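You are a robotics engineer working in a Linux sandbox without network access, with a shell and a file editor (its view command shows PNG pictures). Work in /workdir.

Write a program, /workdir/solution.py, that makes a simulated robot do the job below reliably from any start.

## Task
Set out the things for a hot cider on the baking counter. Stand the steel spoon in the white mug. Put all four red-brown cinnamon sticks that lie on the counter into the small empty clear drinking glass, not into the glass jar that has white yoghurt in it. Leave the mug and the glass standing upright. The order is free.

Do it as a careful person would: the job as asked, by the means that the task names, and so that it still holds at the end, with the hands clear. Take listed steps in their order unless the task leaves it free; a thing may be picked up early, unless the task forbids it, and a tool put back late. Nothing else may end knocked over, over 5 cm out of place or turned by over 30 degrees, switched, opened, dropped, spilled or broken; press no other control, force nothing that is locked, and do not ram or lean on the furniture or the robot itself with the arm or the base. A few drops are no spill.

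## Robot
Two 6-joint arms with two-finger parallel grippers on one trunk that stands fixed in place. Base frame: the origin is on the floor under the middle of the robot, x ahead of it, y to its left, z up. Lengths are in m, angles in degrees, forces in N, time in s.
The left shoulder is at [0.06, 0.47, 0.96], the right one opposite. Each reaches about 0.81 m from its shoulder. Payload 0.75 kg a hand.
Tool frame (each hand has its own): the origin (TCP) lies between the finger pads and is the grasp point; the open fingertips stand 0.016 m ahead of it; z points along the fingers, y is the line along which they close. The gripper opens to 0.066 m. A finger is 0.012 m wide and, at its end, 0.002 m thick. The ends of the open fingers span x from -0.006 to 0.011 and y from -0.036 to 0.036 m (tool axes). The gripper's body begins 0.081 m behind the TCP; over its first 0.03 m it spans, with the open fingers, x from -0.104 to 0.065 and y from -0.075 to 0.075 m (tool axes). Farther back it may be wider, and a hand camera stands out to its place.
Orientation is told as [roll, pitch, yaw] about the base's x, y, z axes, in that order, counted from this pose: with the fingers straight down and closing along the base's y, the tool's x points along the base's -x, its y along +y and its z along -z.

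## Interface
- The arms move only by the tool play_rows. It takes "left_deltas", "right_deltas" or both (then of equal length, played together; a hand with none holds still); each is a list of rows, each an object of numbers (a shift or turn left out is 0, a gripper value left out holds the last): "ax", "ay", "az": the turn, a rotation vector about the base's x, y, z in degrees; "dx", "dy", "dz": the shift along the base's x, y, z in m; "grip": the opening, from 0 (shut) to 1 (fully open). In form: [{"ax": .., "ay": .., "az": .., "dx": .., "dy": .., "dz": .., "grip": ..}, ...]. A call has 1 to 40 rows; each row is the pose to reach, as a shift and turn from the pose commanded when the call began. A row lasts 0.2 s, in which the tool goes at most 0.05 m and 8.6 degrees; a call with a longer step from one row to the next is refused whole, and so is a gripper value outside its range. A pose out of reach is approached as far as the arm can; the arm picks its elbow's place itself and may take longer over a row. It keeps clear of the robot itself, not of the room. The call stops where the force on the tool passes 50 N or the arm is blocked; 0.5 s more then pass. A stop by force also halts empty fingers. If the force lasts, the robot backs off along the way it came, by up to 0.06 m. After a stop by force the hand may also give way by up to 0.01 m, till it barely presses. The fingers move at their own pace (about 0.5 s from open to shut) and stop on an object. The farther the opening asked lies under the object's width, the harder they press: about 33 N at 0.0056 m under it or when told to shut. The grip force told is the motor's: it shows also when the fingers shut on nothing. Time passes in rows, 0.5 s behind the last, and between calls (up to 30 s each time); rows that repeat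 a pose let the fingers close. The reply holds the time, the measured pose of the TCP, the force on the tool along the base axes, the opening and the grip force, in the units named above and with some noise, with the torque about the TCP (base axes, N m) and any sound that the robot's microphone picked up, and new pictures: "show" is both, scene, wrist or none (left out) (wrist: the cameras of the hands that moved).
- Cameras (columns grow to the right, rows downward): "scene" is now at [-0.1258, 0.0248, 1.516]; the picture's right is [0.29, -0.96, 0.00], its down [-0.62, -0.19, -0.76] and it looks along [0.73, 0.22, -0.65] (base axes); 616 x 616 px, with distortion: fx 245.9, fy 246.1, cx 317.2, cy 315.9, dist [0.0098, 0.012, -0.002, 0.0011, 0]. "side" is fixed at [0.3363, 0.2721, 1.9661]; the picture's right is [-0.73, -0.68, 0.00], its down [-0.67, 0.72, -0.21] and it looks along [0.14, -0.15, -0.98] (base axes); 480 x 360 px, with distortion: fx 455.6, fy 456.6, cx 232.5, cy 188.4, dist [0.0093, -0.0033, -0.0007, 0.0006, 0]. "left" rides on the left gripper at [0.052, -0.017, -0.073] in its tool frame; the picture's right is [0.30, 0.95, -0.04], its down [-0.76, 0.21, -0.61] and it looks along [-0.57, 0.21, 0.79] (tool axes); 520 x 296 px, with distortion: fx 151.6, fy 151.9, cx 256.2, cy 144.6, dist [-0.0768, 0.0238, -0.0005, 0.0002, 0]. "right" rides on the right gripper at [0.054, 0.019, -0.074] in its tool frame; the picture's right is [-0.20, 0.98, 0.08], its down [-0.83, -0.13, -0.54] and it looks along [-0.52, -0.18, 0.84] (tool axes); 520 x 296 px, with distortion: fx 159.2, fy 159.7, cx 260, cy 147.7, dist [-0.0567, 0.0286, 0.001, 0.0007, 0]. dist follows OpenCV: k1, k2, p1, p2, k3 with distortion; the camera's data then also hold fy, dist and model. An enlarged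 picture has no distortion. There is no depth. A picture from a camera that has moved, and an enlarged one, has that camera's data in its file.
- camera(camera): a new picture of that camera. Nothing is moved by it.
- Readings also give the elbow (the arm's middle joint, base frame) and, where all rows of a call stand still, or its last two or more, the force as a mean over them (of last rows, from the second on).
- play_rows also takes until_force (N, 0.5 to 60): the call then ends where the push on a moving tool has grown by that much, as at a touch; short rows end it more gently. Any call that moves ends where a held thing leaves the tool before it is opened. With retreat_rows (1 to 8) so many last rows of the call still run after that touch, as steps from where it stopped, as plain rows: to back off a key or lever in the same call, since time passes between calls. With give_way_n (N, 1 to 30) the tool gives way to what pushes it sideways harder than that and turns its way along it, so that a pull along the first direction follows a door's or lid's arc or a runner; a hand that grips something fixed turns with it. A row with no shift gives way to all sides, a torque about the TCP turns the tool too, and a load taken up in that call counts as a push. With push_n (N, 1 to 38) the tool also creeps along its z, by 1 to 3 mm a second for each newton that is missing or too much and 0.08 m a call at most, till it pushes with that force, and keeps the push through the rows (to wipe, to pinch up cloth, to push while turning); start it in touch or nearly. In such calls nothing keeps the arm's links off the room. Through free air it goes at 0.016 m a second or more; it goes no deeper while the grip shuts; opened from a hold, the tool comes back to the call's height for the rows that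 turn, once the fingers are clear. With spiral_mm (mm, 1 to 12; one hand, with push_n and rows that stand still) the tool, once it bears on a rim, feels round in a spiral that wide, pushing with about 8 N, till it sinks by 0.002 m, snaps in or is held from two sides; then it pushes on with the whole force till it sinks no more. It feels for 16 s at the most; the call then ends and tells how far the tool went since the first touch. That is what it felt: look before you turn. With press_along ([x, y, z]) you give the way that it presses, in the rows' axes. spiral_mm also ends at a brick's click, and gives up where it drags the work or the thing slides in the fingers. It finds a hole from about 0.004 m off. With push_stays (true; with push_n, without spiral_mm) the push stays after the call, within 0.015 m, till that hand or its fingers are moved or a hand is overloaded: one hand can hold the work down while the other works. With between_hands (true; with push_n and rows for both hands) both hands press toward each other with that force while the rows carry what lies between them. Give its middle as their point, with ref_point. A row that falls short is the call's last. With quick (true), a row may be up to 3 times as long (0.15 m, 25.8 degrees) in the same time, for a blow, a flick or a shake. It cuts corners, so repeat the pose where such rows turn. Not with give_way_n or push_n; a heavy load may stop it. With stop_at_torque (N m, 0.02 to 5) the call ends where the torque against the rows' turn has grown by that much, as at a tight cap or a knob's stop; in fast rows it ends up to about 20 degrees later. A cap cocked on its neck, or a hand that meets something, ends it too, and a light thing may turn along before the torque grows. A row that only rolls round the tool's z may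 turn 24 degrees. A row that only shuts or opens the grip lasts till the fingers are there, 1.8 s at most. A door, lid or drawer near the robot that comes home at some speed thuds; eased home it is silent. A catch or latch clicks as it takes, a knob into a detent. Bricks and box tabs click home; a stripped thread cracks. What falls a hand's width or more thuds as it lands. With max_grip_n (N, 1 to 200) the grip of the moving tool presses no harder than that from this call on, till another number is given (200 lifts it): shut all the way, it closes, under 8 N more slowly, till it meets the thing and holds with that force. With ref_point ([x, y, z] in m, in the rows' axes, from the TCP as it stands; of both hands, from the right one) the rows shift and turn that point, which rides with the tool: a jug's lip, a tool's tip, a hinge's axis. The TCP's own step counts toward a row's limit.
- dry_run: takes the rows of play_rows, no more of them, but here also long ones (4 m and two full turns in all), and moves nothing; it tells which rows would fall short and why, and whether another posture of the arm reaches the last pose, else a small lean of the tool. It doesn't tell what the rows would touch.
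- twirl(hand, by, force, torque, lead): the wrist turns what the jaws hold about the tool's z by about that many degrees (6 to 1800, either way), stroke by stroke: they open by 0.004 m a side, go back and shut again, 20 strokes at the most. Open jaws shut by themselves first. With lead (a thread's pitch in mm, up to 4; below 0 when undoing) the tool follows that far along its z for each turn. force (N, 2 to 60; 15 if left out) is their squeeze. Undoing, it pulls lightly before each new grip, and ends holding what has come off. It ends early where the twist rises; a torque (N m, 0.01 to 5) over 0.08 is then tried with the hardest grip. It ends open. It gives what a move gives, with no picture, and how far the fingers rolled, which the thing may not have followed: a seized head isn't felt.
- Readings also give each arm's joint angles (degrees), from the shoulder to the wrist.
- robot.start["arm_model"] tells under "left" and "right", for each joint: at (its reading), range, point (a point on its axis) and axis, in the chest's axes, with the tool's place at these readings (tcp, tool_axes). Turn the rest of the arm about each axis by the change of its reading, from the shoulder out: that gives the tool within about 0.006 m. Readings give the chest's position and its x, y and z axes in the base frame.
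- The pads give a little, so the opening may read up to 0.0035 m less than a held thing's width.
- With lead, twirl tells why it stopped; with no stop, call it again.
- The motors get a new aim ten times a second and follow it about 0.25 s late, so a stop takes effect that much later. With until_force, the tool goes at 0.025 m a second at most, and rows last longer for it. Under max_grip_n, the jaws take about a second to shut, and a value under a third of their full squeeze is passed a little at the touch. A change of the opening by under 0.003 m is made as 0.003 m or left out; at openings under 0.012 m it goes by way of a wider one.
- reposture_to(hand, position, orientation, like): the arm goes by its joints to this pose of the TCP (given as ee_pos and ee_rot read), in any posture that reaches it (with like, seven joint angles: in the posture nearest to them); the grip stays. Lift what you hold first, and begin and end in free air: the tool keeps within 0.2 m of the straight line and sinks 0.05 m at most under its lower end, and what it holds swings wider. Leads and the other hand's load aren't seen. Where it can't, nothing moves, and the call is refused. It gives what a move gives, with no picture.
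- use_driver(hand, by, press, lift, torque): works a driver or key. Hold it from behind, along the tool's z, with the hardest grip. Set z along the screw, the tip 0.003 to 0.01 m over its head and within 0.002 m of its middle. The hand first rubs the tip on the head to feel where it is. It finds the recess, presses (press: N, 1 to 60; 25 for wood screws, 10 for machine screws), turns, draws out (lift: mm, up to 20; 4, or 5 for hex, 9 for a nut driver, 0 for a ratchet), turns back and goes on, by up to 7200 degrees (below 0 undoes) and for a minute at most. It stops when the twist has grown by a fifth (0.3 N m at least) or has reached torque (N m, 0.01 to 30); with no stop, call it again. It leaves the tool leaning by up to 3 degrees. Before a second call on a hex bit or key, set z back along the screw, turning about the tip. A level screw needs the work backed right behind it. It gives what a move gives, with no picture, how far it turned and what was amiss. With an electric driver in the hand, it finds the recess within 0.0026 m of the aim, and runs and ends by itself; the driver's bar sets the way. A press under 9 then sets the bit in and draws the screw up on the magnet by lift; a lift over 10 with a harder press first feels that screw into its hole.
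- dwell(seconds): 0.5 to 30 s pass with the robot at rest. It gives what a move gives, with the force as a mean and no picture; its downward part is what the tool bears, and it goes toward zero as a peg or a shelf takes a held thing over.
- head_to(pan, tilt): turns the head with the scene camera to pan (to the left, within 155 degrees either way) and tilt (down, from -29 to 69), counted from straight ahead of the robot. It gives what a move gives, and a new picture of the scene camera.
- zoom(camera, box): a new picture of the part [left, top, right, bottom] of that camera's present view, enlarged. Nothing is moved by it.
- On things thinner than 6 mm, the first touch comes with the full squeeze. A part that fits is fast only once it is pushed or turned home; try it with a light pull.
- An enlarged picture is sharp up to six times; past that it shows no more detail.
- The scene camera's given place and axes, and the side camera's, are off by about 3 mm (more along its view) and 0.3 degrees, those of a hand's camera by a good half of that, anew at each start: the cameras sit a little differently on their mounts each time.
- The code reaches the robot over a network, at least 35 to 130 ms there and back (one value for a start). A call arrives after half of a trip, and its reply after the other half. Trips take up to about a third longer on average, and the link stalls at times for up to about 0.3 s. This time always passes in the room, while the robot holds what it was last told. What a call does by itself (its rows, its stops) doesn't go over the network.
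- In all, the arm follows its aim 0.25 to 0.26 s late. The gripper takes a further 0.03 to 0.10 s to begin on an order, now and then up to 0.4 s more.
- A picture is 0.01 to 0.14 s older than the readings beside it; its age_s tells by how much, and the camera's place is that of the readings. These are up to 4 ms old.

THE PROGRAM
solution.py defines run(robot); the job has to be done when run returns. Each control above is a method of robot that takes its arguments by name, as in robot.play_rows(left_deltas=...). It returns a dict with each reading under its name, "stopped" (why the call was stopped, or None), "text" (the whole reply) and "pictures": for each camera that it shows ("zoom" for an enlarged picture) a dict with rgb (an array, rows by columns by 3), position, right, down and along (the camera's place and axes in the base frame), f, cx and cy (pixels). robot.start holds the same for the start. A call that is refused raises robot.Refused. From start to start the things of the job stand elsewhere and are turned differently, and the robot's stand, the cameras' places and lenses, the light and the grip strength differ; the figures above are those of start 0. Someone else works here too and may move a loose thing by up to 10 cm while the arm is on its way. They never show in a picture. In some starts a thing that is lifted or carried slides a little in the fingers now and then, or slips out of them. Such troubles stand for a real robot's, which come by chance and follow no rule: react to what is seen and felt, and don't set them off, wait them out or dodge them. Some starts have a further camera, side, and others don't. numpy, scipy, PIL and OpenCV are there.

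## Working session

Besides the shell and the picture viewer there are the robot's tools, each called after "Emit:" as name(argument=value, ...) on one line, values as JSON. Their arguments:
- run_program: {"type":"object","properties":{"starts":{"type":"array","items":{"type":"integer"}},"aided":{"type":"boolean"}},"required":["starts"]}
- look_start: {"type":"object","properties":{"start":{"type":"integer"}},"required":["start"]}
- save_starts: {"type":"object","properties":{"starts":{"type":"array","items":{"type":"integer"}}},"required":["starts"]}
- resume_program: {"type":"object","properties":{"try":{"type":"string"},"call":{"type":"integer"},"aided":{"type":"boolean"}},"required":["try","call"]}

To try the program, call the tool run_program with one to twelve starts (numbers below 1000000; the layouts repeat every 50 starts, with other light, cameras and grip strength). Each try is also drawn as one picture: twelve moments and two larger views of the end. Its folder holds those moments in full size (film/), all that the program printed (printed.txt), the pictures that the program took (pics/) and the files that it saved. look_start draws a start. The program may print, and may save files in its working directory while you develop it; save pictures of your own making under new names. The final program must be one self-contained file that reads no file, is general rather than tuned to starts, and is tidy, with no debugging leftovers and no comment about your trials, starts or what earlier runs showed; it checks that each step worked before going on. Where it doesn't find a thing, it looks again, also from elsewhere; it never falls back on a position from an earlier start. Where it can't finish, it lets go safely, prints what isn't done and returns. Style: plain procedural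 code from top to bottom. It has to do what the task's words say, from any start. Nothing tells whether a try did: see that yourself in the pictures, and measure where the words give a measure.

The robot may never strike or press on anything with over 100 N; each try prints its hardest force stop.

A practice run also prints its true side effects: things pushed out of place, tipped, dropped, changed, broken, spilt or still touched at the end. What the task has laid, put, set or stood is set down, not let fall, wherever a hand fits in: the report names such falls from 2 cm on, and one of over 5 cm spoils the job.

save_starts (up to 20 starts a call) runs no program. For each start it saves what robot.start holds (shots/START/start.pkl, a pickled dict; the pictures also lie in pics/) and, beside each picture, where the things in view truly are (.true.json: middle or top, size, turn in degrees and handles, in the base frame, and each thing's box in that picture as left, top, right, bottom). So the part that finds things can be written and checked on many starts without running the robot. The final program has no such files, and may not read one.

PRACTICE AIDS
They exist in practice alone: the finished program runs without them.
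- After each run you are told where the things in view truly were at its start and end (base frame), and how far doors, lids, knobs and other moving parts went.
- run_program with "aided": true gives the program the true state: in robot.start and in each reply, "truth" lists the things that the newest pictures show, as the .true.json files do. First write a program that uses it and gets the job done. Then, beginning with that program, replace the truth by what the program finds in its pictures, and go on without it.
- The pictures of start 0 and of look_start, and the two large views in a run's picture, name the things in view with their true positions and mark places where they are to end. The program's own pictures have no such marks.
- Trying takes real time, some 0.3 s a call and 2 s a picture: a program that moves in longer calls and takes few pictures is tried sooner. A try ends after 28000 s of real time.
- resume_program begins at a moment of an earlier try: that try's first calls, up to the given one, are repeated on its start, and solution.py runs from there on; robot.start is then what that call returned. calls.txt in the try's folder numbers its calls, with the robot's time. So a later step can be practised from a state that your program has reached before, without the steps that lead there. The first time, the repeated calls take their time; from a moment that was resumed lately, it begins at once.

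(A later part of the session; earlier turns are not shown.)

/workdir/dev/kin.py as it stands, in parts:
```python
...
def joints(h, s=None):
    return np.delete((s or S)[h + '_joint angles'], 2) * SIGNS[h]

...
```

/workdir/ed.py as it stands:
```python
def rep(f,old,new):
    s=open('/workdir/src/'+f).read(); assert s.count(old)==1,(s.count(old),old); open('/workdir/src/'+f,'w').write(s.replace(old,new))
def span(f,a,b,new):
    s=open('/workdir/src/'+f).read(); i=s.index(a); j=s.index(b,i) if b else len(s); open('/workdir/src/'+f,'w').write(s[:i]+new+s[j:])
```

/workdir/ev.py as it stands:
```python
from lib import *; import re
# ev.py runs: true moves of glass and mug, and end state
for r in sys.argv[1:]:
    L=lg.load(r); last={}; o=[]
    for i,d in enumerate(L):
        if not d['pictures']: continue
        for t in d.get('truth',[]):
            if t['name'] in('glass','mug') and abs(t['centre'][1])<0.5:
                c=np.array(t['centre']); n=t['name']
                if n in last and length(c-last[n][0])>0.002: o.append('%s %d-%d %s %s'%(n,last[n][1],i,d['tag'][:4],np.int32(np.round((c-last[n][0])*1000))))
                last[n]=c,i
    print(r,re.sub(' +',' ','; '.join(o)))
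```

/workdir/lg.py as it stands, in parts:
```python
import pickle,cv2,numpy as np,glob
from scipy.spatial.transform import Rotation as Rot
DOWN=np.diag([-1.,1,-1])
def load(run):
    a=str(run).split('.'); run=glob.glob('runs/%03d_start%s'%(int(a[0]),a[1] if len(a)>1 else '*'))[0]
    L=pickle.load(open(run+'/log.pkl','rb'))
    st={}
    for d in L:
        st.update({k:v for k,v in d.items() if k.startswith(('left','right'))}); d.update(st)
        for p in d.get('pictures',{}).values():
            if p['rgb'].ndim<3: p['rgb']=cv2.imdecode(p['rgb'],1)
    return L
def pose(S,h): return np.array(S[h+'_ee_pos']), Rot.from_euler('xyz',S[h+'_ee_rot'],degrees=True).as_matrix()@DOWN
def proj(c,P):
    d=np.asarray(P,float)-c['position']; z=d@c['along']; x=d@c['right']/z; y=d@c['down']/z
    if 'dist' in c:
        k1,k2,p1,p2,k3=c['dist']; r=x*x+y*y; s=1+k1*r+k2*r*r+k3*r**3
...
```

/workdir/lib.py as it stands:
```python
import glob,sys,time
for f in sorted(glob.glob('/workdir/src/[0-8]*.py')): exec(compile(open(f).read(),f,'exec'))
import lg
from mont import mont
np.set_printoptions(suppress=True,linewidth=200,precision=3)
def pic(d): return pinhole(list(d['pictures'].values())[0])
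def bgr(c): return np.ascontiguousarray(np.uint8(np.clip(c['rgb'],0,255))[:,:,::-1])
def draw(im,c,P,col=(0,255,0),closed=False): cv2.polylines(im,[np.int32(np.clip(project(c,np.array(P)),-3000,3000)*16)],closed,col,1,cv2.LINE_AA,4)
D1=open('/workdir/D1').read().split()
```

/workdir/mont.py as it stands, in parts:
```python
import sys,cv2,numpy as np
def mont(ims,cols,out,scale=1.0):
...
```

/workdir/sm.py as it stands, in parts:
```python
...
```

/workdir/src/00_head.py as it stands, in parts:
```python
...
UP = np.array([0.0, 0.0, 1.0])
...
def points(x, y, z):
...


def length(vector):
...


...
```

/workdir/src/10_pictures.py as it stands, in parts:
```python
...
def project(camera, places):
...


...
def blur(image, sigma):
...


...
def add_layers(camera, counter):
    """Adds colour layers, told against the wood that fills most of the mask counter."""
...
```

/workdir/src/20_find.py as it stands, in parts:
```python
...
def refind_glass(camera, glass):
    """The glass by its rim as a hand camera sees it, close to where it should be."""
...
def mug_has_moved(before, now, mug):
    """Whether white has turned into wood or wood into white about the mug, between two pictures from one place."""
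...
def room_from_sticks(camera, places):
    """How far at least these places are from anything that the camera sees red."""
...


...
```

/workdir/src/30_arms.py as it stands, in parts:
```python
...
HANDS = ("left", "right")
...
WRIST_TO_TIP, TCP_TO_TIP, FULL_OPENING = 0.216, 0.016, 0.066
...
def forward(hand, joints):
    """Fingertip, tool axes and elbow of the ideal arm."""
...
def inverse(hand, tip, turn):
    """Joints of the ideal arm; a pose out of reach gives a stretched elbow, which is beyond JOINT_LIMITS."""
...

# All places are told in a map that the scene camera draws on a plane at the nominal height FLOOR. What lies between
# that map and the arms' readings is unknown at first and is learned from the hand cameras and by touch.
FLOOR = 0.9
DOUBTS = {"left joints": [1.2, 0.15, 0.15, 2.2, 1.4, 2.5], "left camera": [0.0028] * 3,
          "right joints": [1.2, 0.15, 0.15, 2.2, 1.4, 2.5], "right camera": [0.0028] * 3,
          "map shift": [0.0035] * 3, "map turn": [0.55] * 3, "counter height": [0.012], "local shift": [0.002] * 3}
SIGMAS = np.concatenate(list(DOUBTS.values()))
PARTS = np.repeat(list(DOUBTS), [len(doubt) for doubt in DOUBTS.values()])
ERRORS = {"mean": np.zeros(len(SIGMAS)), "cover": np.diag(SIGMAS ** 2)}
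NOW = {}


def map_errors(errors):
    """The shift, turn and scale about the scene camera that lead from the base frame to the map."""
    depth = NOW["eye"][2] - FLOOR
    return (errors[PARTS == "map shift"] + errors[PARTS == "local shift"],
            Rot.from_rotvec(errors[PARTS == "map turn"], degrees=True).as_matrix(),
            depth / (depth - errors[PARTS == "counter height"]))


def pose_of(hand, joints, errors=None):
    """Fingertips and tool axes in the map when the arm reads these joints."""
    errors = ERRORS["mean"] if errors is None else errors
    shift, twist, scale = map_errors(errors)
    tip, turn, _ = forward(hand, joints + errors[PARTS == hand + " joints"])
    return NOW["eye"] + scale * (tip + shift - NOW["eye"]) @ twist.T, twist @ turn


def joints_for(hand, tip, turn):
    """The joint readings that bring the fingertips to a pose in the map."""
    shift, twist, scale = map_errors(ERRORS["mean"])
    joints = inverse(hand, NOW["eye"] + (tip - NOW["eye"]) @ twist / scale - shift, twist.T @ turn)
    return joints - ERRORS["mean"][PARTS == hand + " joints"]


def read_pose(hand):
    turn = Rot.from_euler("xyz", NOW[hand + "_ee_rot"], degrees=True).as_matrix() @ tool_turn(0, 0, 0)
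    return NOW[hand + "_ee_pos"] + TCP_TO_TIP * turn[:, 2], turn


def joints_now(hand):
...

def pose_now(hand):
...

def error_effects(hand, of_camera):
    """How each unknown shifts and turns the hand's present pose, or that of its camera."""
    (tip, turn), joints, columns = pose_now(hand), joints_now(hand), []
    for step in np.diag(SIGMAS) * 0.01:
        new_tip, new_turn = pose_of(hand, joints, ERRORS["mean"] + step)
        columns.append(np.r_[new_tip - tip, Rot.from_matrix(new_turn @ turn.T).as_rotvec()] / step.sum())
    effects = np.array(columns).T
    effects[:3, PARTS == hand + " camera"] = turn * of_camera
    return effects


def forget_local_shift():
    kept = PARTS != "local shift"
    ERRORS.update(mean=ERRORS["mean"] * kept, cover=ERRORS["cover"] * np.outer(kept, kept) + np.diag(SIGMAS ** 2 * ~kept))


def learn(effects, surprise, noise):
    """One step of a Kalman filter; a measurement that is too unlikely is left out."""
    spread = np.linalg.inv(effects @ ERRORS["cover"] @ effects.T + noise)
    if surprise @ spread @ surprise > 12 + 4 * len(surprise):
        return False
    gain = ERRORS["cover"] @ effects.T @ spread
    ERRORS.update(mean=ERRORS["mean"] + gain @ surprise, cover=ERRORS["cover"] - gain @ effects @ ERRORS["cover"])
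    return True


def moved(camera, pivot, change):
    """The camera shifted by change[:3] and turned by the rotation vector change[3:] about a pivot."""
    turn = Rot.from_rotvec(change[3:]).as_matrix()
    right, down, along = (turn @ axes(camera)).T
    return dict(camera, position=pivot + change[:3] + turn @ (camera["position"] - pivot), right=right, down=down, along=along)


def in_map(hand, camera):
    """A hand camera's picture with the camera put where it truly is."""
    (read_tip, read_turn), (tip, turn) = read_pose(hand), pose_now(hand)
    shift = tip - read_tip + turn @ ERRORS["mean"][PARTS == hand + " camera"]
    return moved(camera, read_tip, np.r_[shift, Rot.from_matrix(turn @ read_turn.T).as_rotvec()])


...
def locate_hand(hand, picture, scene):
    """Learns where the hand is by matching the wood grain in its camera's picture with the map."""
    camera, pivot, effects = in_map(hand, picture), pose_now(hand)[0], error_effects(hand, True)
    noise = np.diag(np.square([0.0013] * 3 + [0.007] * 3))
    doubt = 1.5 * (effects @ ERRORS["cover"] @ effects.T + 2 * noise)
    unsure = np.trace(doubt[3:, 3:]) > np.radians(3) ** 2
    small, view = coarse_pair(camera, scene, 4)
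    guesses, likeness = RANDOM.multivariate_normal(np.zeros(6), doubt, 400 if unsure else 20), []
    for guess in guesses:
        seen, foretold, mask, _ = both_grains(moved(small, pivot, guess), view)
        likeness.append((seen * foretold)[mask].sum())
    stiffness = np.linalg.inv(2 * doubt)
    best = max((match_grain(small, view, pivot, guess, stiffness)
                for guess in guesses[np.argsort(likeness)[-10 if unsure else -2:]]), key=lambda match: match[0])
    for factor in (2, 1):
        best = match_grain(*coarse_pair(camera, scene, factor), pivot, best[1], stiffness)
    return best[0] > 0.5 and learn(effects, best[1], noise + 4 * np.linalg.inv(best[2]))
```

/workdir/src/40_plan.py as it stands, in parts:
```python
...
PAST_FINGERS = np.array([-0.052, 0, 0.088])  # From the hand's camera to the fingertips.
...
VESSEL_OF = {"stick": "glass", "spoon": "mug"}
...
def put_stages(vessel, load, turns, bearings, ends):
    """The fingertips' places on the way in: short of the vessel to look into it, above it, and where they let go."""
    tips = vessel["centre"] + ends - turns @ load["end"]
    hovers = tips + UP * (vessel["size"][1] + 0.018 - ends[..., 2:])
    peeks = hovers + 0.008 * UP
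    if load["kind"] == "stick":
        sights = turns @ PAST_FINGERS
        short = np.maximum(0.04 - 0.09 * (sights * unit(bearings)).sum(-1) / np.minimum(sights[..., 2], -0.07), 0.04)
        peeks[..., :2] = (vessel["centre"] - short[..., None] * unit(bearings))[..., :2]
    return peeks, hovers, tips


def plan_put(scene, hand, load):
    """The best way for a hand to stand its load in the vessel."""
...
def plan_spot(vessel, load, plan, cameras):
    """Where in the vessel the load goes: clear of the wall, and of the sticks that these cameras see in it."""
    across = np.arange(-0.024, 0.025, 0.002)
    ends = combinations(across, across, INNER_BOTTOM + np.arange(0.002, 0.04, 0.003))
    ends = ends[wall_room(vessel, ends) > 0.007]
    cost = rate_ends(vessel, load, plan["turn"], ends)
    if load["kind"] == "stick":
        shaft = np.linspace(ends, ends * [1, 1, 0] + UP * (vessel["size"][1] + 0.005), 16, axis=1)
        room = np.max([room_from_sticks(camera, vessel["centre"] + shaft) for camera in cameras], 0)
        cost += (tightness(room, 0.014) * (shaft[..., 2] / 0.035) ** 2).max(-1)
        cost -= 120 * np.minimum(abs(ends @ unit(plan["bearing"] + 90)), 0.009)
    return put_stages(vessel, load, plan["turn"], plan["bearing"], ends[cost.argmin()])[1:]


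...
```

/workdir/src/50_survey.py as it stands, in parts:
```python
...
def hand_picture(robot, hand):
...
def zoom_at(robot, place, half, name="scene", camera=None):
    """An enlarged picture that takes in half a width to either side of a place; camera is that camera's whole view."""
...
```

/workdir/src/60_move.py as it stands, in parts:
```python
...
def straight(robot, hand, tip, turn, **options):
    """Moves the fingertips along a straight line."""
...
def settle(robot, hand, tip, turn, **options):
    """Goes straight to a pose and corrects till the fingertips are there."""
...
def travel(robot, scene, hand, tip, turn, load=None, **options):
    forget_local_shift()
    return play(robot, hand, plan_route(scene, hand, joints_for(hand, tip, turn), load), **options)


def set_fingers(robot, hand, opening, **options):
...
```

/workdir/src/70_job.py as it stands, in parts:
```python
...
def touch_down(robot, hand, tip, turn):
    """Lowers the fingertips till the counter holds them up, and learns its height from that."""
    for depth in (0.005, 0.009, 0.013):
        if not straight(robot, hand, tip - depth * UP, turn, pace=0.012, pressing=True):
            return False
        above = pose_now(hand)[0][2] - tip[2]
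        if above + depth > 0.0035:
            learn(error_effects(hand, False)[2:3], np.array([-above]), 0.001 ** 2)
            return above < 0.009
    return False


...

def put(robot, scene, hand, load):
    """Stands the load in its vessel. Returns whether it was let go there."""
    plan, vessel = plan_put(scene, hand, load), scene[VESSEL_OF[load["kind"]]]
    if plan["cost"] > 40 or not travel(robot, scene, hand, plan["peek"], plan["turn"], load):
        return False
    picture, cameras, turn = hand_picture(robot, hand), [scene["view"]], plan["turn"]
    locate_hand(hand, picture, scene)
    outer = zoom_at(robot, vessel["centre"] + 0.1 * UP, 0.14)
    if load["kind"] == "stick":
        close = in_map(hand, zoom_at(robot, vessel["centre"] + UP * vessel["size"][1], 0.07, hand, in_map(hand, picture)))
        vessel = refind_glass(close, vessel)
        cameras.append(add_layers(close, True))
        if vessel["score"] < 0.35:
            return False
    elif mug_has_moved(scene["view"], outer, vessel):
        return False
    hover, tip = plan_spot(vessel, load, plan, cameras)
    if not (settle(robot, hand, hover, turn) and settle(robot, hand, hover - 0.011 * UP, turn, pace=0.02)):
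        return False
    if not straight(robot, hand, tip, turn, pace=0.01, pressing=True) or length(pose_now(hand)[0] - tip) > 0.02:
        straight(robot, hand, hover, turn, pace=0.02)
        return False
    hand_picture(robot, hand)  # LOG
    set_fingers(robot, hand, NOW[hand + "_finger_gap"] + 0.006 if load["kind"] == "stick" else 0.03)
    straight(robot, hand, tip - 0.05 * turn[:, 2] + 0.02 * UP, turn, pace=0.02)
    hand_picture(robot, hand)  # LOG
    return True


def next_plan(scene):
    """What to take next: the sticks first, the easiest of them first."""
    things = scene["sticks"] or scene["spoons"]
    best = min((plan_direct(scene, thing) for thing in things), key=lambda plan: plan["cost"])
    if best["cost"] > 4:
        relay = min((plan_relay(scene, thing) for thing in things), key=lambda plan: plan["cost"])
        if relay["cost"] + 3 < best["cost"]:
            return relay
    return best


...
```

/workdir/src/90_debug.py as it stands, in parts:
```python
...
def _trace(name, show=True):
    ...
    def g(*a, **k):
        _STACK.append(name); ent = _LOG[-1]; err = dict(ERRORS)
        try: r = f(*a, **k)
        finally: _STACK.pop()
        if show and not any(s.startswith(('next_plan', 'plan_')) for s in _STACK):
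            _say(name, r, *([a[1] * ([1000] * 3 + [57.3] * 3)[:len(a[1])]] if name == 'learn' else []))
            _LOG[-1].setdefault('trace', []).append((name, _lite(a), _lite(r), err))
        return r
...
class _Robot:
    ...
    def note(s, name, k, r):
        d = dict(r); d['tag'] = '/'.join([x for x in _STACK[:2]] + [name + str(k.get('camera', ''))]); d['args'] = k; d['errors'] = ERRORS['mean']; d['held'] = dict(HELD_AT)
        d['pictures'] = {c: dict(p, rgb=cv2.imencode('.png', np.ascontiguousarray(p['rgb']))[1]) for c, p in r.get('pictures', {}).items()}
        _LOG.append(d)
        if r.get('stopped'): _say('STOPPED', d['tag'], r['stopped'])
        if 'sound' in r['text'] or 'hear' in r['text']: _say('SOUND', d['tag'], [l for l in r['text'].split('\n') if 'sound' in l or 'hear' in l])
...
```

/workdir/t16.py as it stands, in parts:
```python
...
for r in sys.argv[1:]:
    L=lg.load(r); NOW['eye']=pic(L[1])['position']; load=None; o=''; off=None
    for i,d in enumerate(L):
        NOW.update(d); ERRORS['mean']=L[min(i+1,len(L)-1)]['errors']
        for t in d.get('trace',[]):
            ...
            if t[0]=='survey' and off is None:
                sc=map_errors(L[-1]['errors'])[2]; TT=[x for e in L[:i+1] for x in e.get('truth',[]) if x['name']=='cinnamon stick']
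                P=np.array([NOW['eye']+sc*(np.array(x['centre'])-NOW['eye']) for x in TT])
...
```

```bash
cd /workdir; cp -r src dev/src_010; cat > e1.py <<'E'
from ed import *
span('30_arms.py','# All places are told','def read_pose','''# All places are told in a map that the scene camera draws on a plane at the nominal height FLOOR. What lies between
# that map and an arm's readings is unknown at first and is learned from the hand's camera and by touch.
# The local errors are those that change with the arm's posture.
FLOOR = 0.9
DOUBTS = {"joints": [0.8, 0.25, 0.35, 2.6, 1.6, 2.9], "camera": [0.002, 0.0015, 0.003],
          "shift": [0.008, 0.006, 0.004], "turn": [0.2, 0.3, 0.4], "counter height": [0.012],
          "local joints": [0.12, 0.06, 0.08, 0.2, 0.3, 0.2], "local shift": [0.0008] * 3}
SIGMAS = np.concatenate(list(DOUBTS.values()))
PARTS = np.repeat(list(DOUBTS), [len(doubt) for doubt in DOUBTS.values()])
ERRORS = {hand: np.zeros(len(SIGMAS)) for hand in HANDS}
COVARIANCE = {hand: np.diag(SIGMAS ** 2) for hand in HANDS}
NOW = {}


def map_errors(errors):
    """The joints' offsets, and the shift, turn and scale about the scene camera that lead on to the map."""
    depth = NOW["eye"][2] - FLOOR
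    return (errors[PARTS == "joints"] + errors[PARTS == "local joints"],
            errors[PARTS == "shift"] + errors[PARTS == "local shift"],
            Rot.from_rotvec(errors[PARTS == "turn"], degrees=True).as_matrix(),
            depth / (depth - errors[PARTS == "counter height"]))


def pose_of(hand, joints, more_errors=0):
    """Fingertips and tool axes in the map when the arm reads these joints."""
    offsets, shift, twist, scale = map_errors(ERRORS[hand] + more_errors)
    tip, turn, _ = forward(hand, joints + offsets)
    return NOW["eye"] + scale * (tip + shift - NOW["eye"]) @ twist.T, twist @ turn


def joints_for(hand, tip, turn):
    """The joint readings that bring the fingertips to a pose in the map."""
    offsets, shift, twist, scale = map_errors(ERRORS[hand])
    return inverse(hand, NOW["eye"] + (tip - NOW["eye"]) @ twist / scale - shift, twist.T @ turn) - offsets


''')
span('30_arms.py','def error_effects','def moved','''def error_effects(hand, of_camera):
    """How each unknown shifts and turns the hand's present pose, or that of its camera."""
    (tip, turn), joints, columns = pose_now(hand), joints_now(hand), []
    for step in np.diag(SIGMAS) * 0.01:
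        new_tip, new_turn = pose_of(hand, joints, step)
        columns.append(np.r_[new_tip - tip, Rot.from_matrix(new_turn @ turn.T).as_rotvec()] / step.sum())
    effects = np.array(columns).T
    effects[:3, PARTS == "camera"] = turn * of_camera
    return effects


def forget(hand, parts=("local joints", "local shift")):
    kept = ~np.isin(PARTS, parts)
    ERRORS[hand] = ERRORS[hand] * kept
    COVARIANCE[hand] = COVARIANCE[hand] * np.outer(kept, kept) + np.diag(SIGMAS ** 2 * ~kept)


def learn(hand, effects, surprise, noise):
    """One step of a Kalman filter; a measurement that is too unlikely is left out."""
    covariance = COVARIANCE[hand]
    weight = np.linalg.inv(effects @ covariance @ effects.T + noise)
    if surprise @ weight @ surprise > 20 + 5 * len(surprise):
        return False
    gain = covariance @ effects.T @ weight
    ERRORS[hand], COVARIANCE[hand] = ERRORS[hand] + gain @ surprise, covariance - gain @ effects @ covariance
    return True


''')
rep('30_arms.py','ERRORS["mean"][PARTS == hand + " camera"]','ERRORS[hand][PARTS == "camera"]')
rep('30_arms.py','''    noise = np.diag(np.square([0.0013] * 3 + [0.007] * 3))
    doubt = 1.5 * (effects @ ERRORS["cover"] @ effects.T + 2 * noise)
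''','''    doubt = 1.5 * effects @ COVARIANCE[hand] @ effects.T + np.diag(np.square([0.003] * 3 + [0.012] * 3))
''')
rep('30_arms.py','''    return best[0] > 0.5 and learn(effects, best[1], noise + 4 * np.linalg.inv(best[2]))''','''    noise = np.diag(np.square([0.0005] * 3 + [0.001] * 3)) + 10 * np.linalg.inv(best[2])
    return best[0] > 0.5 and learn(hand, effects, best[1], noise)''')
rep('50_survey.py','''        forget_local_shift()
''','''        forget(hand)
''')
rep('60_move.py','forget_local_shift()','forget(hand)')
rep('70_job.py','learn(error_effects','learn(hand, error_effects')
rep('70_job.py','(0.005, 0.009, 0.013):','(0.005, 0.009, 0.013, 0.017):')
rep('90_debug.py','err = dict(ERRORS)','err = dict(ERRORS), dict(COVARIANCE)')
rep('90_debug.py',"d['errors'] = ERRORS['mean']","d['errors'] = dict(ERRORS)")
rep('90_debug.py',"[a[1] * ([1000] * 3 + [57.3] * 3)[:len(a[1])]]","[a[2] * ([1000] * 3 + [57.3] * 3)[:len(a[2])]]")
rep('90_debug.py',"refind_glass","refind_glass look_into_glass")

rep('40_plan.py','np.maximum(0.04 - 0.09 * (sights','np.maximum(0.05 - 0.09 * (sights')
rep('40_plan.py','room_from_sticks(camera, vessel["centre"] + shaft)','room_from_sticks(camera, camera["glass"] + shaft)')
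span('70_job.py','def put(','def next_plan','''def look_into_glass(robot, scene, hand):
    """A close picture of the glass from the hand, with the glass's place in it, or None if it isn't there."""
    picture, glass = hand_picture(robot, hand), scene["glass"]
    locate_hand(hand, picture, scene)
    close = in_map(hand, zoom_at(robot, glass["centre"] + UP * glass["size"][1], 0.07, hand, in_map(hand, picture)))
    seen = refind_glass(close, glass)
    return dict(add_layers(close, True), glass=seen["centre"]) if seen["score"] > 0.35 else None


def look_from_above(robot, scene, hand, turn):
    """Holds the empty hand's camera over the glass, to see where there is room for a further stick."""
    glass, ahead = scene["glass"], turn @ PAST_FINGERS * [1, 1, 0]
    tip = glass["centre"] + ahead / max(length(ahead) / 0.025, 1) + UP * (glass["size"][1] + 0.035)
    straight(robot, hand, tip, turn, opening=FULL_OPENING)
    set_fingers(robot, hand, FULL_OPENING)
    return look_into_glass(robot, scene, hand)


def put(robot, scene, hand, load):
    """Stands the load in its vessel. Returns whether it was let go there."""
    plan, vessel = plan_put(scene, hand, load), scene[VESSEL_OF[load["kind"]]]
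    if plan["cost"] > 40 or not travel(robot, scene, hand, plan["peek"], plan["turn"], load):
        return False
    cameras, turn = [], plan["turn"]
    outer = zoom_at(robot, vessel["centre"] + 0.1 * UP, 0.14)
    if load["kind"] == "stick":
        close, above = look_into_glass(robot, scene, hand), NOW.pop("from above", None)
        if not close:
            return False
        cameras = [dict(scene["view"], glass=vessel["centre"]), close]
        if above and length(above["glass"] - close["glass"]) < 0.008:
            cameras.append(above)
        vessel = dict(vessel, centre=close["glass"])
    else:
        locate_hand(hand, hand_picture(robot, hand), scene)
        if mug_has_moved(scene["view"], outer, vessel):
            return False
    hover, tip = plan_spot(vessel, load, plan, cameras)
    if not (settle(robot, hand, hover, turn) and settle(robot, hand, hover - 0.011 * UP, turn, pace=0.02)):
        return False
    hand_picture(robot, hand)  # LOG
    if not straight(robot, hand, tip, turn, pace=0.01, pressing=True) or length(pose_now(hand)[0] - tip) > 0.02:
        straight(robot, hand, hover, turn, pace=0.02)
        return False
    hand_picture(robot, hand)  # LOG
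    if load["kind"] == "stick":
        set_fingers(robot, hand, NOW[hand + "_finger_gap"] + 0.006)
        straight(robot, hand, points(*tip[:2], FLOOR + vessel["size"][1] + 0.035), turn, pace=0.02)
        NOW["from above"] = look_from_above(robot, scene, hand, turn)
    else:
        set_fingers(robot, hand, 0.03)
        straight(robot, hand, tip - 0.05 * turn[:, 2] + 0.02 * UP, turn, pace=0.02)
        hand_picture(robot, hand)  # LOG
    return True


''')
E
python3 e1.py && ./mk.sh; sed -i "s/ERRORS\['mean'\]=L\[min(i+1,len(L)-1)\]\['errors'\]/ERRORS.update(L[min(i+1,len(L)-1)]['errors'])/" rd.py t16.py; sed -i "s/map_errors(L\[-1\]\['errors'\])\[2\]/map_errors(L[-1]['errors']['left'])[3]/" t16.py
```

```text
1185 solution.py
```

Emit:
run_program(starts=[0,1,15,18,19,8], aided=true)

```text
start 0: the program ran to its end; ended at 224 s after 155 calls; force stops 0; side effects: none; picture: runs/011_start0/film.png
truly, at the start (base frame, m): spoon middle [0.487, -0.045, 0.907], turned -94.0 degrees; mug middle [0.684, 0.151, 0.957], turned -129.0 degrees; cinnamon stick middle [0.506, 0.203, 0.908], turned 0.0 degrees; glass middle [0.664, 0.3, 0.95], turned -152.0 degrees; cinnamon stick middle [0.493, 0.32, 0.908], turned 74.0 degrees; cinnamon stick middle [0.589, 0.255, 0.908], turned -27.0 degrees; cinnamon stick middle [0.591, 0.156, 0.908], turned -22.0 degrees; fruit dryer dial middle [0.704, -0.373, 1.106], turned to 0.0 degrees (shut 0.0, open 90.0); recipe sheet middle [0.539, -0.706, 0.904], its own corners [[0.598, -0.592, 0.903], [0.452, -0.611, 0.903], [0.479, -0.82, 0.903], [0.626, -0.8, 0.903]], 100% lying open; mug middle [0.227, -0.833, 0.949], turned 147.0 degrees; fruit dryer door middle [0.703, -0.468, 0.992], turned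 to 0.0 degrees (shut 0.0, open 110.0)
truly, at the end (base frame, m): spoon middle [0.487, -0.045, 0.907], turned -94.0 degrees; mug middle [0.684, 0.151, 0.957], turned -129.0 degrees; cinnamon stick middle [0.656, 0.286, 0.95], turned 3.0 degrees; glass middle [0.664, 0.3, 0.95], turned -152.0 degrees; cinnamon stick middle [0.671, 0.302, 0.95], turned -176.0 degrees; cinnamon stick middle [0.654, 0.298, 0.95], turned -176.0 degrees; cinnamon stick middle [0.654, 0.314, 0.95], turned 3.0 degrees
truly, parts that move: fruit dryer dial turns from 0 (shut) to 90 (open) degrees: 0 at the start, 0 to 0 on the way, 0 at the end; fruit dryer door turns from 0 (shut) to 110 (open) degrees: 0 at the start, 0 to 0 on the way, 0 at the end; blender dial turns from 0 (shut) to 70 (open) degrees: 0 at the start, 0 to 0 on the way, 0 at the end; top pan drawer slides from 0 (shut) to 418 (open) mm: 71 at the start, 71 to 71 on the way, 71 at the end; yoghurt maker dial turns from 0 (shut) to 90 (open) degrees: 0 at the start, 0 to 0 on the way, 0 at the end; blender whisk turns from 0 (shut) to 360 (open) degrees: -0 at the start, -0 to -0 on the way, -0 at the end; yoghurt maker door turns from 0 (shut) to 110 (open) degrees: 0 at the start, 0 to 0 on the way, 0 at the end
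['stick', 'stick', 'stick', 'stick']

start 1: the program ran to its end; ended at 334 s after 215 calls; force stops 0; side effects: none; picture: runs/011_start1/film.png
truly, at the start (base frame, m): spoon middle [0.372, -0.096, 0.913], turned 88.0 degrees; mug middle [0.518, 0.188, 0.959], turned 29.0 degrees; cinnamon stick middle [0.407, 0.118, 0.915], turned -121.0 degrees; glass middle [0.542, 0.048, 0.958], turned 18.0 degrees; cinnamon stick middle [0.325, 0.204, 0.915], turned 8.0 degrees; cinnamon stick middle [0.35, 0.297, 0.915], turned -23.0 degrees; cinnamon stick middle [0.368, 0.061, 0.915], turned -46.0 degrees; fruit dryer dial middle [0.617, -0.429, 1.112], turned to 0.0 degrees (shut 0.0, open 90.0); apple ring middle [0.504, -0.317, 0.926], turned 74.0 degrees; fruit dryer door middle [0.63, -0.524, 0.998], turned to 0.0 degrees (shut 0.0, open 110.0); pastry brush middle [0.321, 0.476, 0.915], turned -73.0 degrees; apple ring middle [0.523, -0.248, 0.926], turned 74.0 degrees; apple board middle [0.523, -0.248, 0.916], turned -106.0 degrees; blender dial middle [0.594, 0.267, 0.949], turned to 0.0 degrees (shut 0.0, open 70.0); yoghurt maker dial middle [0.619, 0.013, 1.082], turned to 0.0 degrees (shut 0.0, open 90.0); blender lid middle [0.688, 0.271, 1.198], turned -84.0 degrees
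truly, at the end (base frame, m): spoon middle [0.521, 0.174, 0.989], turned 161.0 degrees; mug middle [0.519, 0.187, 0.959], turned 29.0 degrees; cinnamon stick middle [0.534, 0.037, 0.956], turned -18.0 degrees; glass middle [0.542, 0.048, 0.958], turned 18.0 degrees; cinnamon stick middle [0.553, 0.055, 0.956], turned 163.0 degrees; cinnamon stick middle [0.546, 0.037, 0.956], turned 163.0 degrees; cinnamon stick middle [0.526, 0.052, 0.956], turned 163.0 degrees; pastry brush middle [0.321, 0.476, 0.915], turned -73.0 degrees; oil dish middle [0.447, 0.507, 0.929], turned 142.0 degrees; fruit dryer dial middle [0.617, -0.429, 1.112], turned to 0.0 degrees (shut 0.0, open 90.0); flour bowl middle [0.403, 0.667, 0.935], turned 74.0 degrees; apple ring middle [0.504, -0.317, 0.926], turned 74.0 degrees; linseed bag middle [0.59, 0.401, 0.989], turned -66.0 degrees; fruit dryer door middle [0.63, -0.524, 0.998], turned to 0.0 degrees (shut 0.0, open 110.0)
truly, parts that move: fruit dryer dial turns from 0 (shut) to 90 (open) degrees: 0 at the start, 0 to 0 on the way, 0 at the end; fruit dryer door turns from 0 (shut) to 110 (open) degrees: 0 at the start, 0 to 0 on the way, 0 at the end; blender dial turns from 0 (shut) to 70 (open) degrees: 0 at the start, 0 to 0 on the way, 0 at the end; yoghurt maker dial turns from 0 (shut) to 90 (open) degrees: 0 at the start, 0 to 0 on the way, 0 at the end; top pan drawer slides from 0 (shut) to 418 (open) mm: 0 at the start, 0 to 0 on the way, 0 at the end; blender whisk turns from 0 (shut) to 360 (open) degrees: -0 at the start, -0 to -0 on the way, -0 at the end; yoghurt maker door turns from 0 (shut) to 110 (open) degrees: 0 at the start, 0 to 0 on the way, 0 at the end
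['stick', 'stick', 'stick', 'stick', 'spoon']

start 15: the program ran to its end; ended at 322 s after 214 calls; force stops 0; side effects: none; picture: runs/011_start15/film.png
truly, at the start (base frame, m): spoon middle [0.302, -0.186, 0.903], turned 77.0 degrees; mug middle [0.531, -0.062, 0.95], turned 53.0 degrees; cinnamon stick middle [0.365, 0.011, 0.904], turned 147.0 degrees; glass middle [0.451, 0.119, 0.944], turned 28.0 degrees; cinnamon stick middle [0.435, 0.248, 0.904], turned 22.0 degrees; cinnamon stick middle [0.335, 0.256, 0.904], turned 117.0 degrees; cinnamon stick middle [0.378, -0.113, 0.904], turned -66.0 degrees; fruit dryer dial middle [0.526, -0.537, 1.102], turned to 0.0 degrees (shut 0.0, open 90.0); apple ring middle [0.369, -0.388, 0.914], turned 81.0 degrees; apple ring middle [0.381, -0.31, 0.914], turned 81.0 degrees; apple board middle [0.381, -0.31, 0.904], turned -99.0 degrees; fruit dryer door middle [0.525, -0.632, 0.987], turned to 0.0 degrees (shut 0.0, open 110.0); apple ring middle [0.393, -0.232, 0.914], turned 81.0 degrees; starter jar middle [0.609, -0.368, 0.939], turned -125.0 degrees; top dryer tray middle [0.651, -0.632, 1.026], slid to 0.0 (shut 0.0, open 0.16); fruit dryer middle [0.661, -0.633, 1.019], turned -93.0 degrees
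truly, at the end (base frame, m): spoon middle [0.501, -0.067, 0.984], turned -39.0 degrees; mug middle [0.531, -0.061, 0.95], turned 53.0 degrees; cinnamon stick middle [0.458, 0.113, 0.941], turned -51.0 degrees; glass middle [0.45, 0.119, 0.944], turned 29.0 degrees; cinnamon stick middle [0.438, 0.123, 0.941], turned 50.0 degrees; cinnamon stick middle [0.454, 0.13, 0.94], turned -28.0 degrees; cinnamon stick middle [0.445, 0.111, 0.941], turned 175.0 degrees; fruit dryer dial middle [0.526, -0.537, 1.102], turned to 0.0 degrees (shut 0.0, open 90.0); pastry brush middle [0.36, 0.449, 0.905], turned -108.0 degrees; apple ring middle [0.369, -0.388, 0.914], turned 81.0 degrees; apple ring middle [0.381, -0.31, 0.914], turned 81.0 degrees; oil dish middle [0.46, 0.401, 0.916], turned 130.0 degrees; apple board middle [0.381, -0.31, 0.904], turned -99.0 degrees; fruit dryer door middle [0.525, -0.632, 0.987], turned to 0.0 degrees (shut 0.0, open 110.0); flour bowl middle [0.497, 0.617, 0.924], turned 73.0 degrees; apple ring middle [0.393, -0.232, 0.914], turned 81.0 degrees
truly, parts that move: fruit dryer dial turns from 0 (shut) to 90 (open) degrees: 0 at the start, 0 to 0 on the way, 0 at the end; fruit dryer door turns from 0 (shut) to 110 (open) degrees: 0 at the start, 0 to 0 on the way, 0 at the end; top dryer tray slides from 0 (shut) to 160 (open) mm: 0 at the start, 0 to 0 on the way, 0 at the end; yoghurt maker dial turns from 0 (shut) to 90 (open) degrees: 0 at the start, 0 to 0 on the way, 0 at the end; blender dial turns from 0 (shut) to 70 (open) degrees: 0 at the start, 0 to 0 on the way, 0 at the end; yoghurt maker door turns from 0 (shut) to 110 (open) degrees: 0 at the start, 0 to 0 on the way, 0 at the end; top pan drawer slides from 0 (shut) to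 418 (open) mm: 0 at the start, 0 to 0 on the way, 0 at the end; blender whisk turns from 0 (shut) to 360 (open) degrees: -0 at the start, -0 to -0 on the way, -0 at the end
['stick', 'stick', 'stick', 'stick', 'spoon']

start 18: the program ran to its end; ended at 285 s after 197 calls; force stops 0; side effects: none; picture: runs/011_start18/film.png
truly, at the start (base frame, m): spoon middle [0.392, -0.181, 0.895], turned -92.0 degrees; mug middle [0.581, -0.058, 0.941], turned -71.0 degrees; cinnamon stick middle [0.361, 0.058, 0.897], turned -61.0 degrees; glass middle [0.574, 0.156, 0.935], turned -55.0 degrees; cinnamon stick middle [0.483, 0.177, 0.897], turned 124.0 degrees; cinnamon stick middle [0.4, 0.282, 0.897], turned 40.0 degrees; cinnamon stick middle [0.406, -0.03, 0.897], turned 57.0 degrees; apple ring middle [0.489, -0.141, 0.908], turned 88.0 degrees; apple ring middle [0.486, -0.212, 0.908], turned 88.0 degrees; apple board middle [0.486, -0.212, 0.898], turned -92.0 degrees; apple ring middle [0.484, -0.284, 0.908], turned 88.0 degrees; yoghurt maker dial middle [0.653, -0.043, 1.064], turned to 0.0 degrees (shut 0.0, open 90.0); pastry brush middle [0.356, 0.509, 0.897], turned -74.0 degrees; blender dial middle [0.631, 0.211, 0.931], turned to 0.0 degrees (shut 0.0, open 70.0); oat drink carton middle [0.634, 0.357, 0.992], turned -44.0 degrees; oil dish middle [0.508, 0.448, 0.908], turned 122.0 degrees
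truly, at the end (base frame, m): spoon middle [0.596, -0.031, 0.975], turned -152.0 degrees; mug middle [0.582, -0.058, 0.941], turned -71.0 degrees; cinnamon stick middle [0.572, 0.142, 0.937], turned 160.0 degrees; glass middle [0.574, 0.156, 0.935], turned -55.0 degrees; cinnamon stick middle [0.584, 0.144, 0.938], turned 5.0 degrees; cinnamon stick middle [0.586, 0.161, 0.937], turned 161.0 degrees; cinnamon stick middle [0.574, 0.159, 0.937], turned 4.0 degrees; pastry brush middle [0.356, 0.509, 0.897], turned -74.0 degrees; flour bowl middle [0.428, 0.575, 0.917], turned 85.0 degrees; oil dish middle [0.508, 0.448, 0.908], turned 122.0 degrees; fruit dryer dial middle [0.647, -0.485, 1.094], turned to 0.0 degrees (shut 0.0, open 90.0); tomatoes tin middle [0.556, -0.401, 0.946], turned -149.0 degrees; apple ring middle [0.484, -0.284, 0.908], turned 88.0 degrees; rice bowl middle [0.479, 0.718, 0.922], turned 82.0 degrees; oat drink carton middle [0.634, 0.357, 0.992], turned -44.0 degrees
truly, parts that move: yoghurt maker dial turns from 0 (shut) to 90 (open) degrees: 0 at the start, 0 to 0 on the way, 0 at the end; blender dial turns from 0 (shut) to 70 (open) degrees: 0 at the start, 0 to 0 on the way, 0 at the end; fruit dryer dial turns from 0 (shut) to 90 (open) degrees: 0 at the start, 0 to 0 on the way, 0 at the end; blender whisk turns from 0 (shut) to 360 (open) degrees: -0 at the start, -0 to -0 on the way, -0 at the end; top pan drawer slides from 0 (shut) to 418 (open) mm: 0 at the start, 0 to 0 on the way, 0 at the end; yoghurt maker door turns from 0 (shut) to 110 (open) degrees: 0 at the start, 0 to 0 on the way, 0 at the end
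['stick', 'stick', 'stick', 'stick', 'spoon']

start 19: the program ran to its end; ended at 305 s after 209 calls; force stops 0; side effects: none; picture: runs/011_start19/film.png
truly, at the start (base frame, m): spoon middle [0.313, -0.214, 0.905], turned -104.0 degrees; mug middle [0.486, -0.111, 0.953], turned -88.0 degrees; cinnamon stick middle [0.359, 0.069, 0.906], turned -129.0 degrees; glass middle [0.531, 0.083, 0.95], turned -86.0 degrees; cinnamon stick middle [0.47, 0.142, 0.906], turned -155.0 degrees; cinnamon stick middle [0.335, 0.265, 0.906], turned -173.0 degrees; cinnamon stick middle [0.436, 0.011, 0.906], turned -83.0 degrees; fruit dryer dial middle [0.522, -0.562, 1.104], turned to 0.0 degrees (shut 0.0, open 90.0); apple ring middle [0.39, -0.446, 0.918], turned 63.0 degrees; apple ring middle [0.424, -0.378, 0.918], turned 63.0 degrees; apple board middle [0.424, -0.378, 0.908], turned -117.0 degrees; apple ring middle [0.459, -0.31, 0.918], turned 63.0 degrees; fruit dryer door middle [0.517, -0.657, 0.99], turned to 0.0 degrees (shut 0.0, open 110.0); starter jar middle [0.592, -0.369, 0.941], turned -81.0 degrees; oil dish middle [0.495, 0.302, 0.918], turned 119.0 degrees; top dryer tray middle [0.643, -0.663, 1.028], slid to 0.0 (shut 0.0, open 0.16)
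truly, at the end (base frame, m): spoon middle [0.508, -0.091, 0.987], turned -176.0 degrees; mug middle [0.487, -0.111, 0.953], turned -88.0 degrees; cinnamon stick middle [0.547, 0.074, 0.944], turned -61.0 degrees; glass middle [0.532, 0.08, 0.95], turned -87.0 degrees; cinnamon stick middle [0.537, 0.066, 0.944], turned -45.0 degrees; cinnamon stick middle [0.521, 0.082, 0.943], turned 111.0 degrees; cinnamon stick middle [0.534, 0.088, 0.944], turned -7.0 degrees; fruit dryer dial middle [0.522, -0.562, 1.104], turned to 0.0 degrees (shut 0.0, open 90.0); apple ring middle [0.39, -0.446, 0.918], turned 63.0 degrees; pastry brush middle [0.386, 0.428, 0.906], turned -102.0 degrees; apple ring middle [0.424, -0.378, 0.918], turned 63.0 degrees; apple board middle [0.424, -0.378, 0.908], turned -117.0 degrees; apple ring middle [0.459, -0.31, 0.918], turned 63.0 degrees; fruit dryer door middle [0.517, -0.657, 0.99], turned to 0.0 degrees (shut 0.0, open 110.0); oil dish middle [0.495, 0.302, 0.918], turned 119.0 degrees; rice bowl middle [0.505, 0.683, 0.932], turned 72.0 degrees
truly, parts that move: fruit dryer dial turns from 0 (shut) to 90 (open) degrees: 0 at the start, 0 to 0 on the way, 0 at the end; fruit dryer door turns from 0 (shut) to 110 (open) degrees: 0 at the start, 0 to 0 on the way, 0 at the end; top dryer tray slides from 0 (shut) to 160 (open) mm: 0 at the start, 0 to 0 on the way, 0 at the end; blender dial turns from 0 (shut) to 70 (open) degrees: 0 at the start, 0 to 0 on the way, 0 at the end; yoghurt maker dial turns from 0 (shut) to 90 (open) degrees: 0 at the start, 0 to 0 on the way, 0 at the end; blender whisk turns from 0 (shut) to 360 (open) degrees: -0 at the start, -0 to -0 on the way, -0 at the end; yoghurt maker door turns from 0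 (shut) to 110 (open) degrees: 0 at the start, 0 to 0 on the way, 0 at the end; top pan drawer slides from 0 (shut) to 418 (open) mm: 0 at the start, 0 to 0 on the way, 0 at the end
['stick', 'stick', 'stick', 'stick', 'spoon']

start 8: the program ran to its end; ended at 363 s after 245 calls; force stops 0; side effects: none; picture: runs/011_start8/film.png
truly, at the start (base frame, m): spoon middle [0.385, -0.148, 0.91], turned 92.0 degrees; mug middle [0.597, 0.005, 0.957], turned -60.0 degrees; cinnamon stick middle [0.408, 0.105, 0.912], turned -80.0 degrees; glass middle [0.485, 0.199, 0.951], turned 154.0 degrees; cinnamon stick middle [0.39, 0.303, 0.912], turned 99.0 degrees; cinnamon stick middle [0.363, 0.154, 0.912], turned 109.0 degrees; cinnamon stick middle [0.463, 0.005, 0.912], turned 128.0 degrees; apple ring middle [0.528, -0.366, 0.922], turned 96.0 degrees; fruit dryer dial middle [0.656, -0.468, 1.109], turned to 0.0 degrees (shut 0.0, open 90.0); soap pump middle [0.602, 0.33, 1.053], slid to -0.0 (shut 0.0, open 0.013); apple ring middle [0.52, -0.289, 0.922], turned 96.0 degrees; apple board middle [0.52, -0.289, 0.912], turned -84.0 degrees; pastry brush middle [0.348, 0.482, 0.912], turned -78.0 degrees; oil dish middle [0.506, 0.401, 0.925], turned 69.0 degrees; apple ring middle [0.513, -0.212, 0.922], turned 96.0 degrees; fruit dryer door middle [0.669, -0.563, 0.995], turned to 0.0 degrees (shut 0.0, open 110.0)
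truly, at the end (base frame, m): spoon middle [0.58, 0.007, 0.985], turned 63.0 degrees; mug middle [0.597, 0.005, 0.957], turned -60.0 degrees; cinnamon stick middle [0.496, 0.201, 0.95], turned 67.0 degrees; glass middle [0.491, 0.201, 0.951], turned 154.0 degrees; cinnamon stick middle [0.473, 0.205, 0.952], turned 146.0 degrees; cinnamon stick middle [0.496, 0.196, 0.965], turned 44.0 degrees; cinnamon stick middle [0.486, 0.205, 0.95], turned 66.0 degrees; pastry brush middle [0.348, 0.482, 0.912], turned -78.0 degrees; flour bowl middle [0.43, 0.588, 0.932], turned 62.0 degrees; oil dish middle [0.506, 0.401, 0.925], turned 69.0 degrees; soap pump middle [0.602, 0.33, 1.053], slid to -0.0 (shut 0.0, open 0.013); fruit dryer dial middle [0.656, -0.468, 1.109], turned to 0.0 degrees (shut 0.0, open 90.0); apple ring middle [0.528, -0.366, 0.922], turned 96.0 degrees; apple ring middle [0.52, -0.289, 0.922], turned 96.0 degrees; apple board middle [0.52, -0.289, 0.912], turned -84.0 degrees
truly, parts that move: fruit dryer dial turns from 0 (shut) to 90 (open) degrees: 0 at the start, 0 to 0 on the way, 0 at the end; soap pump slides from 0 (shut) to 13 (open) mm: -0 at the start, -0 to -0 on the way, -0 at the end; fruit dryer door turns from 0 (shut) to 110 (open) degrees: 0 at the start, 0 to 0 on the way, 0 at the end; blender dial turns from 0 (shut) to 70 (open) degrees: 0 at the start, 0 to 0 on the way, 0 at the end; top pan drawer slides from 0 (shut) to 418 (open) mm: 63.9 at the start, 63.9 to 63.9 on the way, 63.9 at the end; blender whisk turns from 0 (shut) to 360 (open) degrees: -0 at the start, -0 to -0 on the way, -0 at the end; yoghurt maker dial turns from 0 (shut) to 90 (open) degrees: 0 at the start, 0 to 0 on the way, 0 at the end; yoghurt maker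 door turns from 0 (shut) to 110 (open) degrees: 0 at the start, 0 to 0 on the way, 0 at the end
['stick', 'stick', 'stick', 'stick', 'spoon']
```

```bash
cd /workdir; R="11.0 11.1 11.15 11.18 11.19 11.8"; python3 sm.py 11.8 11.19 | cut -c1-110; python3 ev.py $R; python3 t16.py 11.8; grep -c "learn False" runs/011*/trace.txt | tr '\n' ' '; for f in runs/011*; do grep -E "learn \w+ \([^,]*\)" $f/trace.txt | awk '{printf "%s ",$4}'; echo; done; cat > t26.py <<'E'
from lib import *
ims=[]
for r in sys.argv[1:]:
    L=lg.load(r); NOW['eye']=pic(L[1])['position']; last=None
    for i,d in enumerate(L):
        for t in d.get('trace',[]):
            if t[0]=='look_into_glass' and t[2]: prev=last; last=i
            if t[0]=='plan_spot' and len(t[1][3])==3:
                ves,load,plan,cams=t[1]; hover,tip=t[2]; P=np.array([p+plan['turn']@load['end'] for p in(hover,tip)])-ves['centre']
                c=add_layers(dict(cams[2],rgb=pic(L[prev])['rgb']),True); im=bgr(c); draw(im,c,P+c['glass'])
                cs,_=cv2.findContours(np.uint8(blur(c['red'],1.5)>0.17),cv2.RETR_LIST,1); cv2.drawContours(im,cs,-1,(255,255,0),1)
                u,v=np.int32(project(c,c['glass']+UP*ves['size'][1])); s=int(c['f']*0.04/length(c['glass']+UP*ves['size'][1]-c['position']))
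                im=cv2.resize(cv2.getRectSubPix(im,(2*s,2*s),(float(u),float(v))),(250,250),interpolation=cv2.INTER_AREA); cv2.putText(im,f"{r}:{i} z{P[1,2]*1000:.0f}",(4,16),0,0.5,(0,255,255),1); ims.append(im)
mont(ims,6,'v/a.png')
E
python3 t26.py $R
```

```text
11.8 246 
 10 S4/1 l c1 st t45 s0 f0.86 f- take-
 23 S3/1 l c3 st t38 s-12 f0.90 f0.86 g10.9/10 take+ p2 v0.65 v0.55 put+
 57 S2/1 Rl c1 st t0 s0 f0.83 f0.82 g10.5/11 take+ lay-
 83 S3/1 l c1 st t45 s0 f0.85 f0.84 g10.5/13 take+ p1 v0.62 v0.62 put+
 119 S1/1 Rl c2 st t0 s0 f0.81 f0.82 g10.5/13 take+ lay-
 144 S2/1 l c1 st t45 s0 f0.84 f0.83 g10.5/12 take+ p1 v0.62 v0.62 put+
 179 S1/1 l c2 st t45 s0 f0.86 f0.84 g10.5/10 take+ p1 v0.62 v0.60 put+
 215 S0/1 r c1 sp t25 s0 f0.75 f0.70 g10.1/31 take+ p1 put+
 245 S0/0
11.19 210 
 10 S4/1 l c4 st t45 s0 f0.85 f0.81 g8.8/14 take+ p4 v0.81 v0.83 put+
 48 S3/1 l c4 st t45 s-12 f0.79 f0.75 g8.6/18 take+ p4 v0.75 v0.81 put+
 86 S2/1 l c3 st t45 s0 f0.78 f0.59 g0.0/0 take-
 105 S2/1 l c4 st t45 s12 f0.88 f0.87 g8.8/15 take+ p3 v0.76 v0.82 put+
 139 S1/1 l c7 st t45 s-24 f0.72 f0.67 g8.8/18 take+ p4 v0.75 v0.79 put+
 176 S0/1 r c1 sp t15 s0 f0.73 f0.78 g10.1/33 take+ p0 put+
 209 S0/0
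11.0 
11.1 
11.15 
11.18 
11.19 
11.8 glass 101-103 put/ [5 2 0]
11.8 
 l None:
 l stick: 34[-2 -2 1 t1]
 l stick: 69[0 -1 -1 t0]
 l stick: 95[1 -2 -1 t1]
 l stick: 130[1 -4 -1 t1]
 l stick: 156[1 -2 -0 t1]
 l stick: 191[-0 -4 -1 t4]
 r spoon: 227[1 -7 -8 t-0] 228[-2 -4 -1 t0]
runs/011_start0/trace.txt:0 runs/011_start1/trace.txt:0 runs/011_start15/trace.txt:0 runs/011_start18/trace.txt:0 runs/011_start19/trace.txt:0 runs/011_start8/trace.txt:0 (-1.173) (-0.913) (-0.2862) (-1.541) 
(-0.7806) (0.2788) (0.4137) (-0.0893) (-1.839) (0.0252) (1.144) 
(-0.155) (0.1691) (1.132) (0.5769) (-1.228) (-0.1859) (0.5661) 
(3.739) (0.937) (0.4985) (0.2379) (-0.3809) 
(7.222) (-4.514) (-2.761) (-1.983) (-1.409) (-0.2694) 
(0.3133) (-0.0294) (0.1407) (-0.4388) (0.0964) (0.112) (-0.4759) (-0.1152) (1.785) 
```

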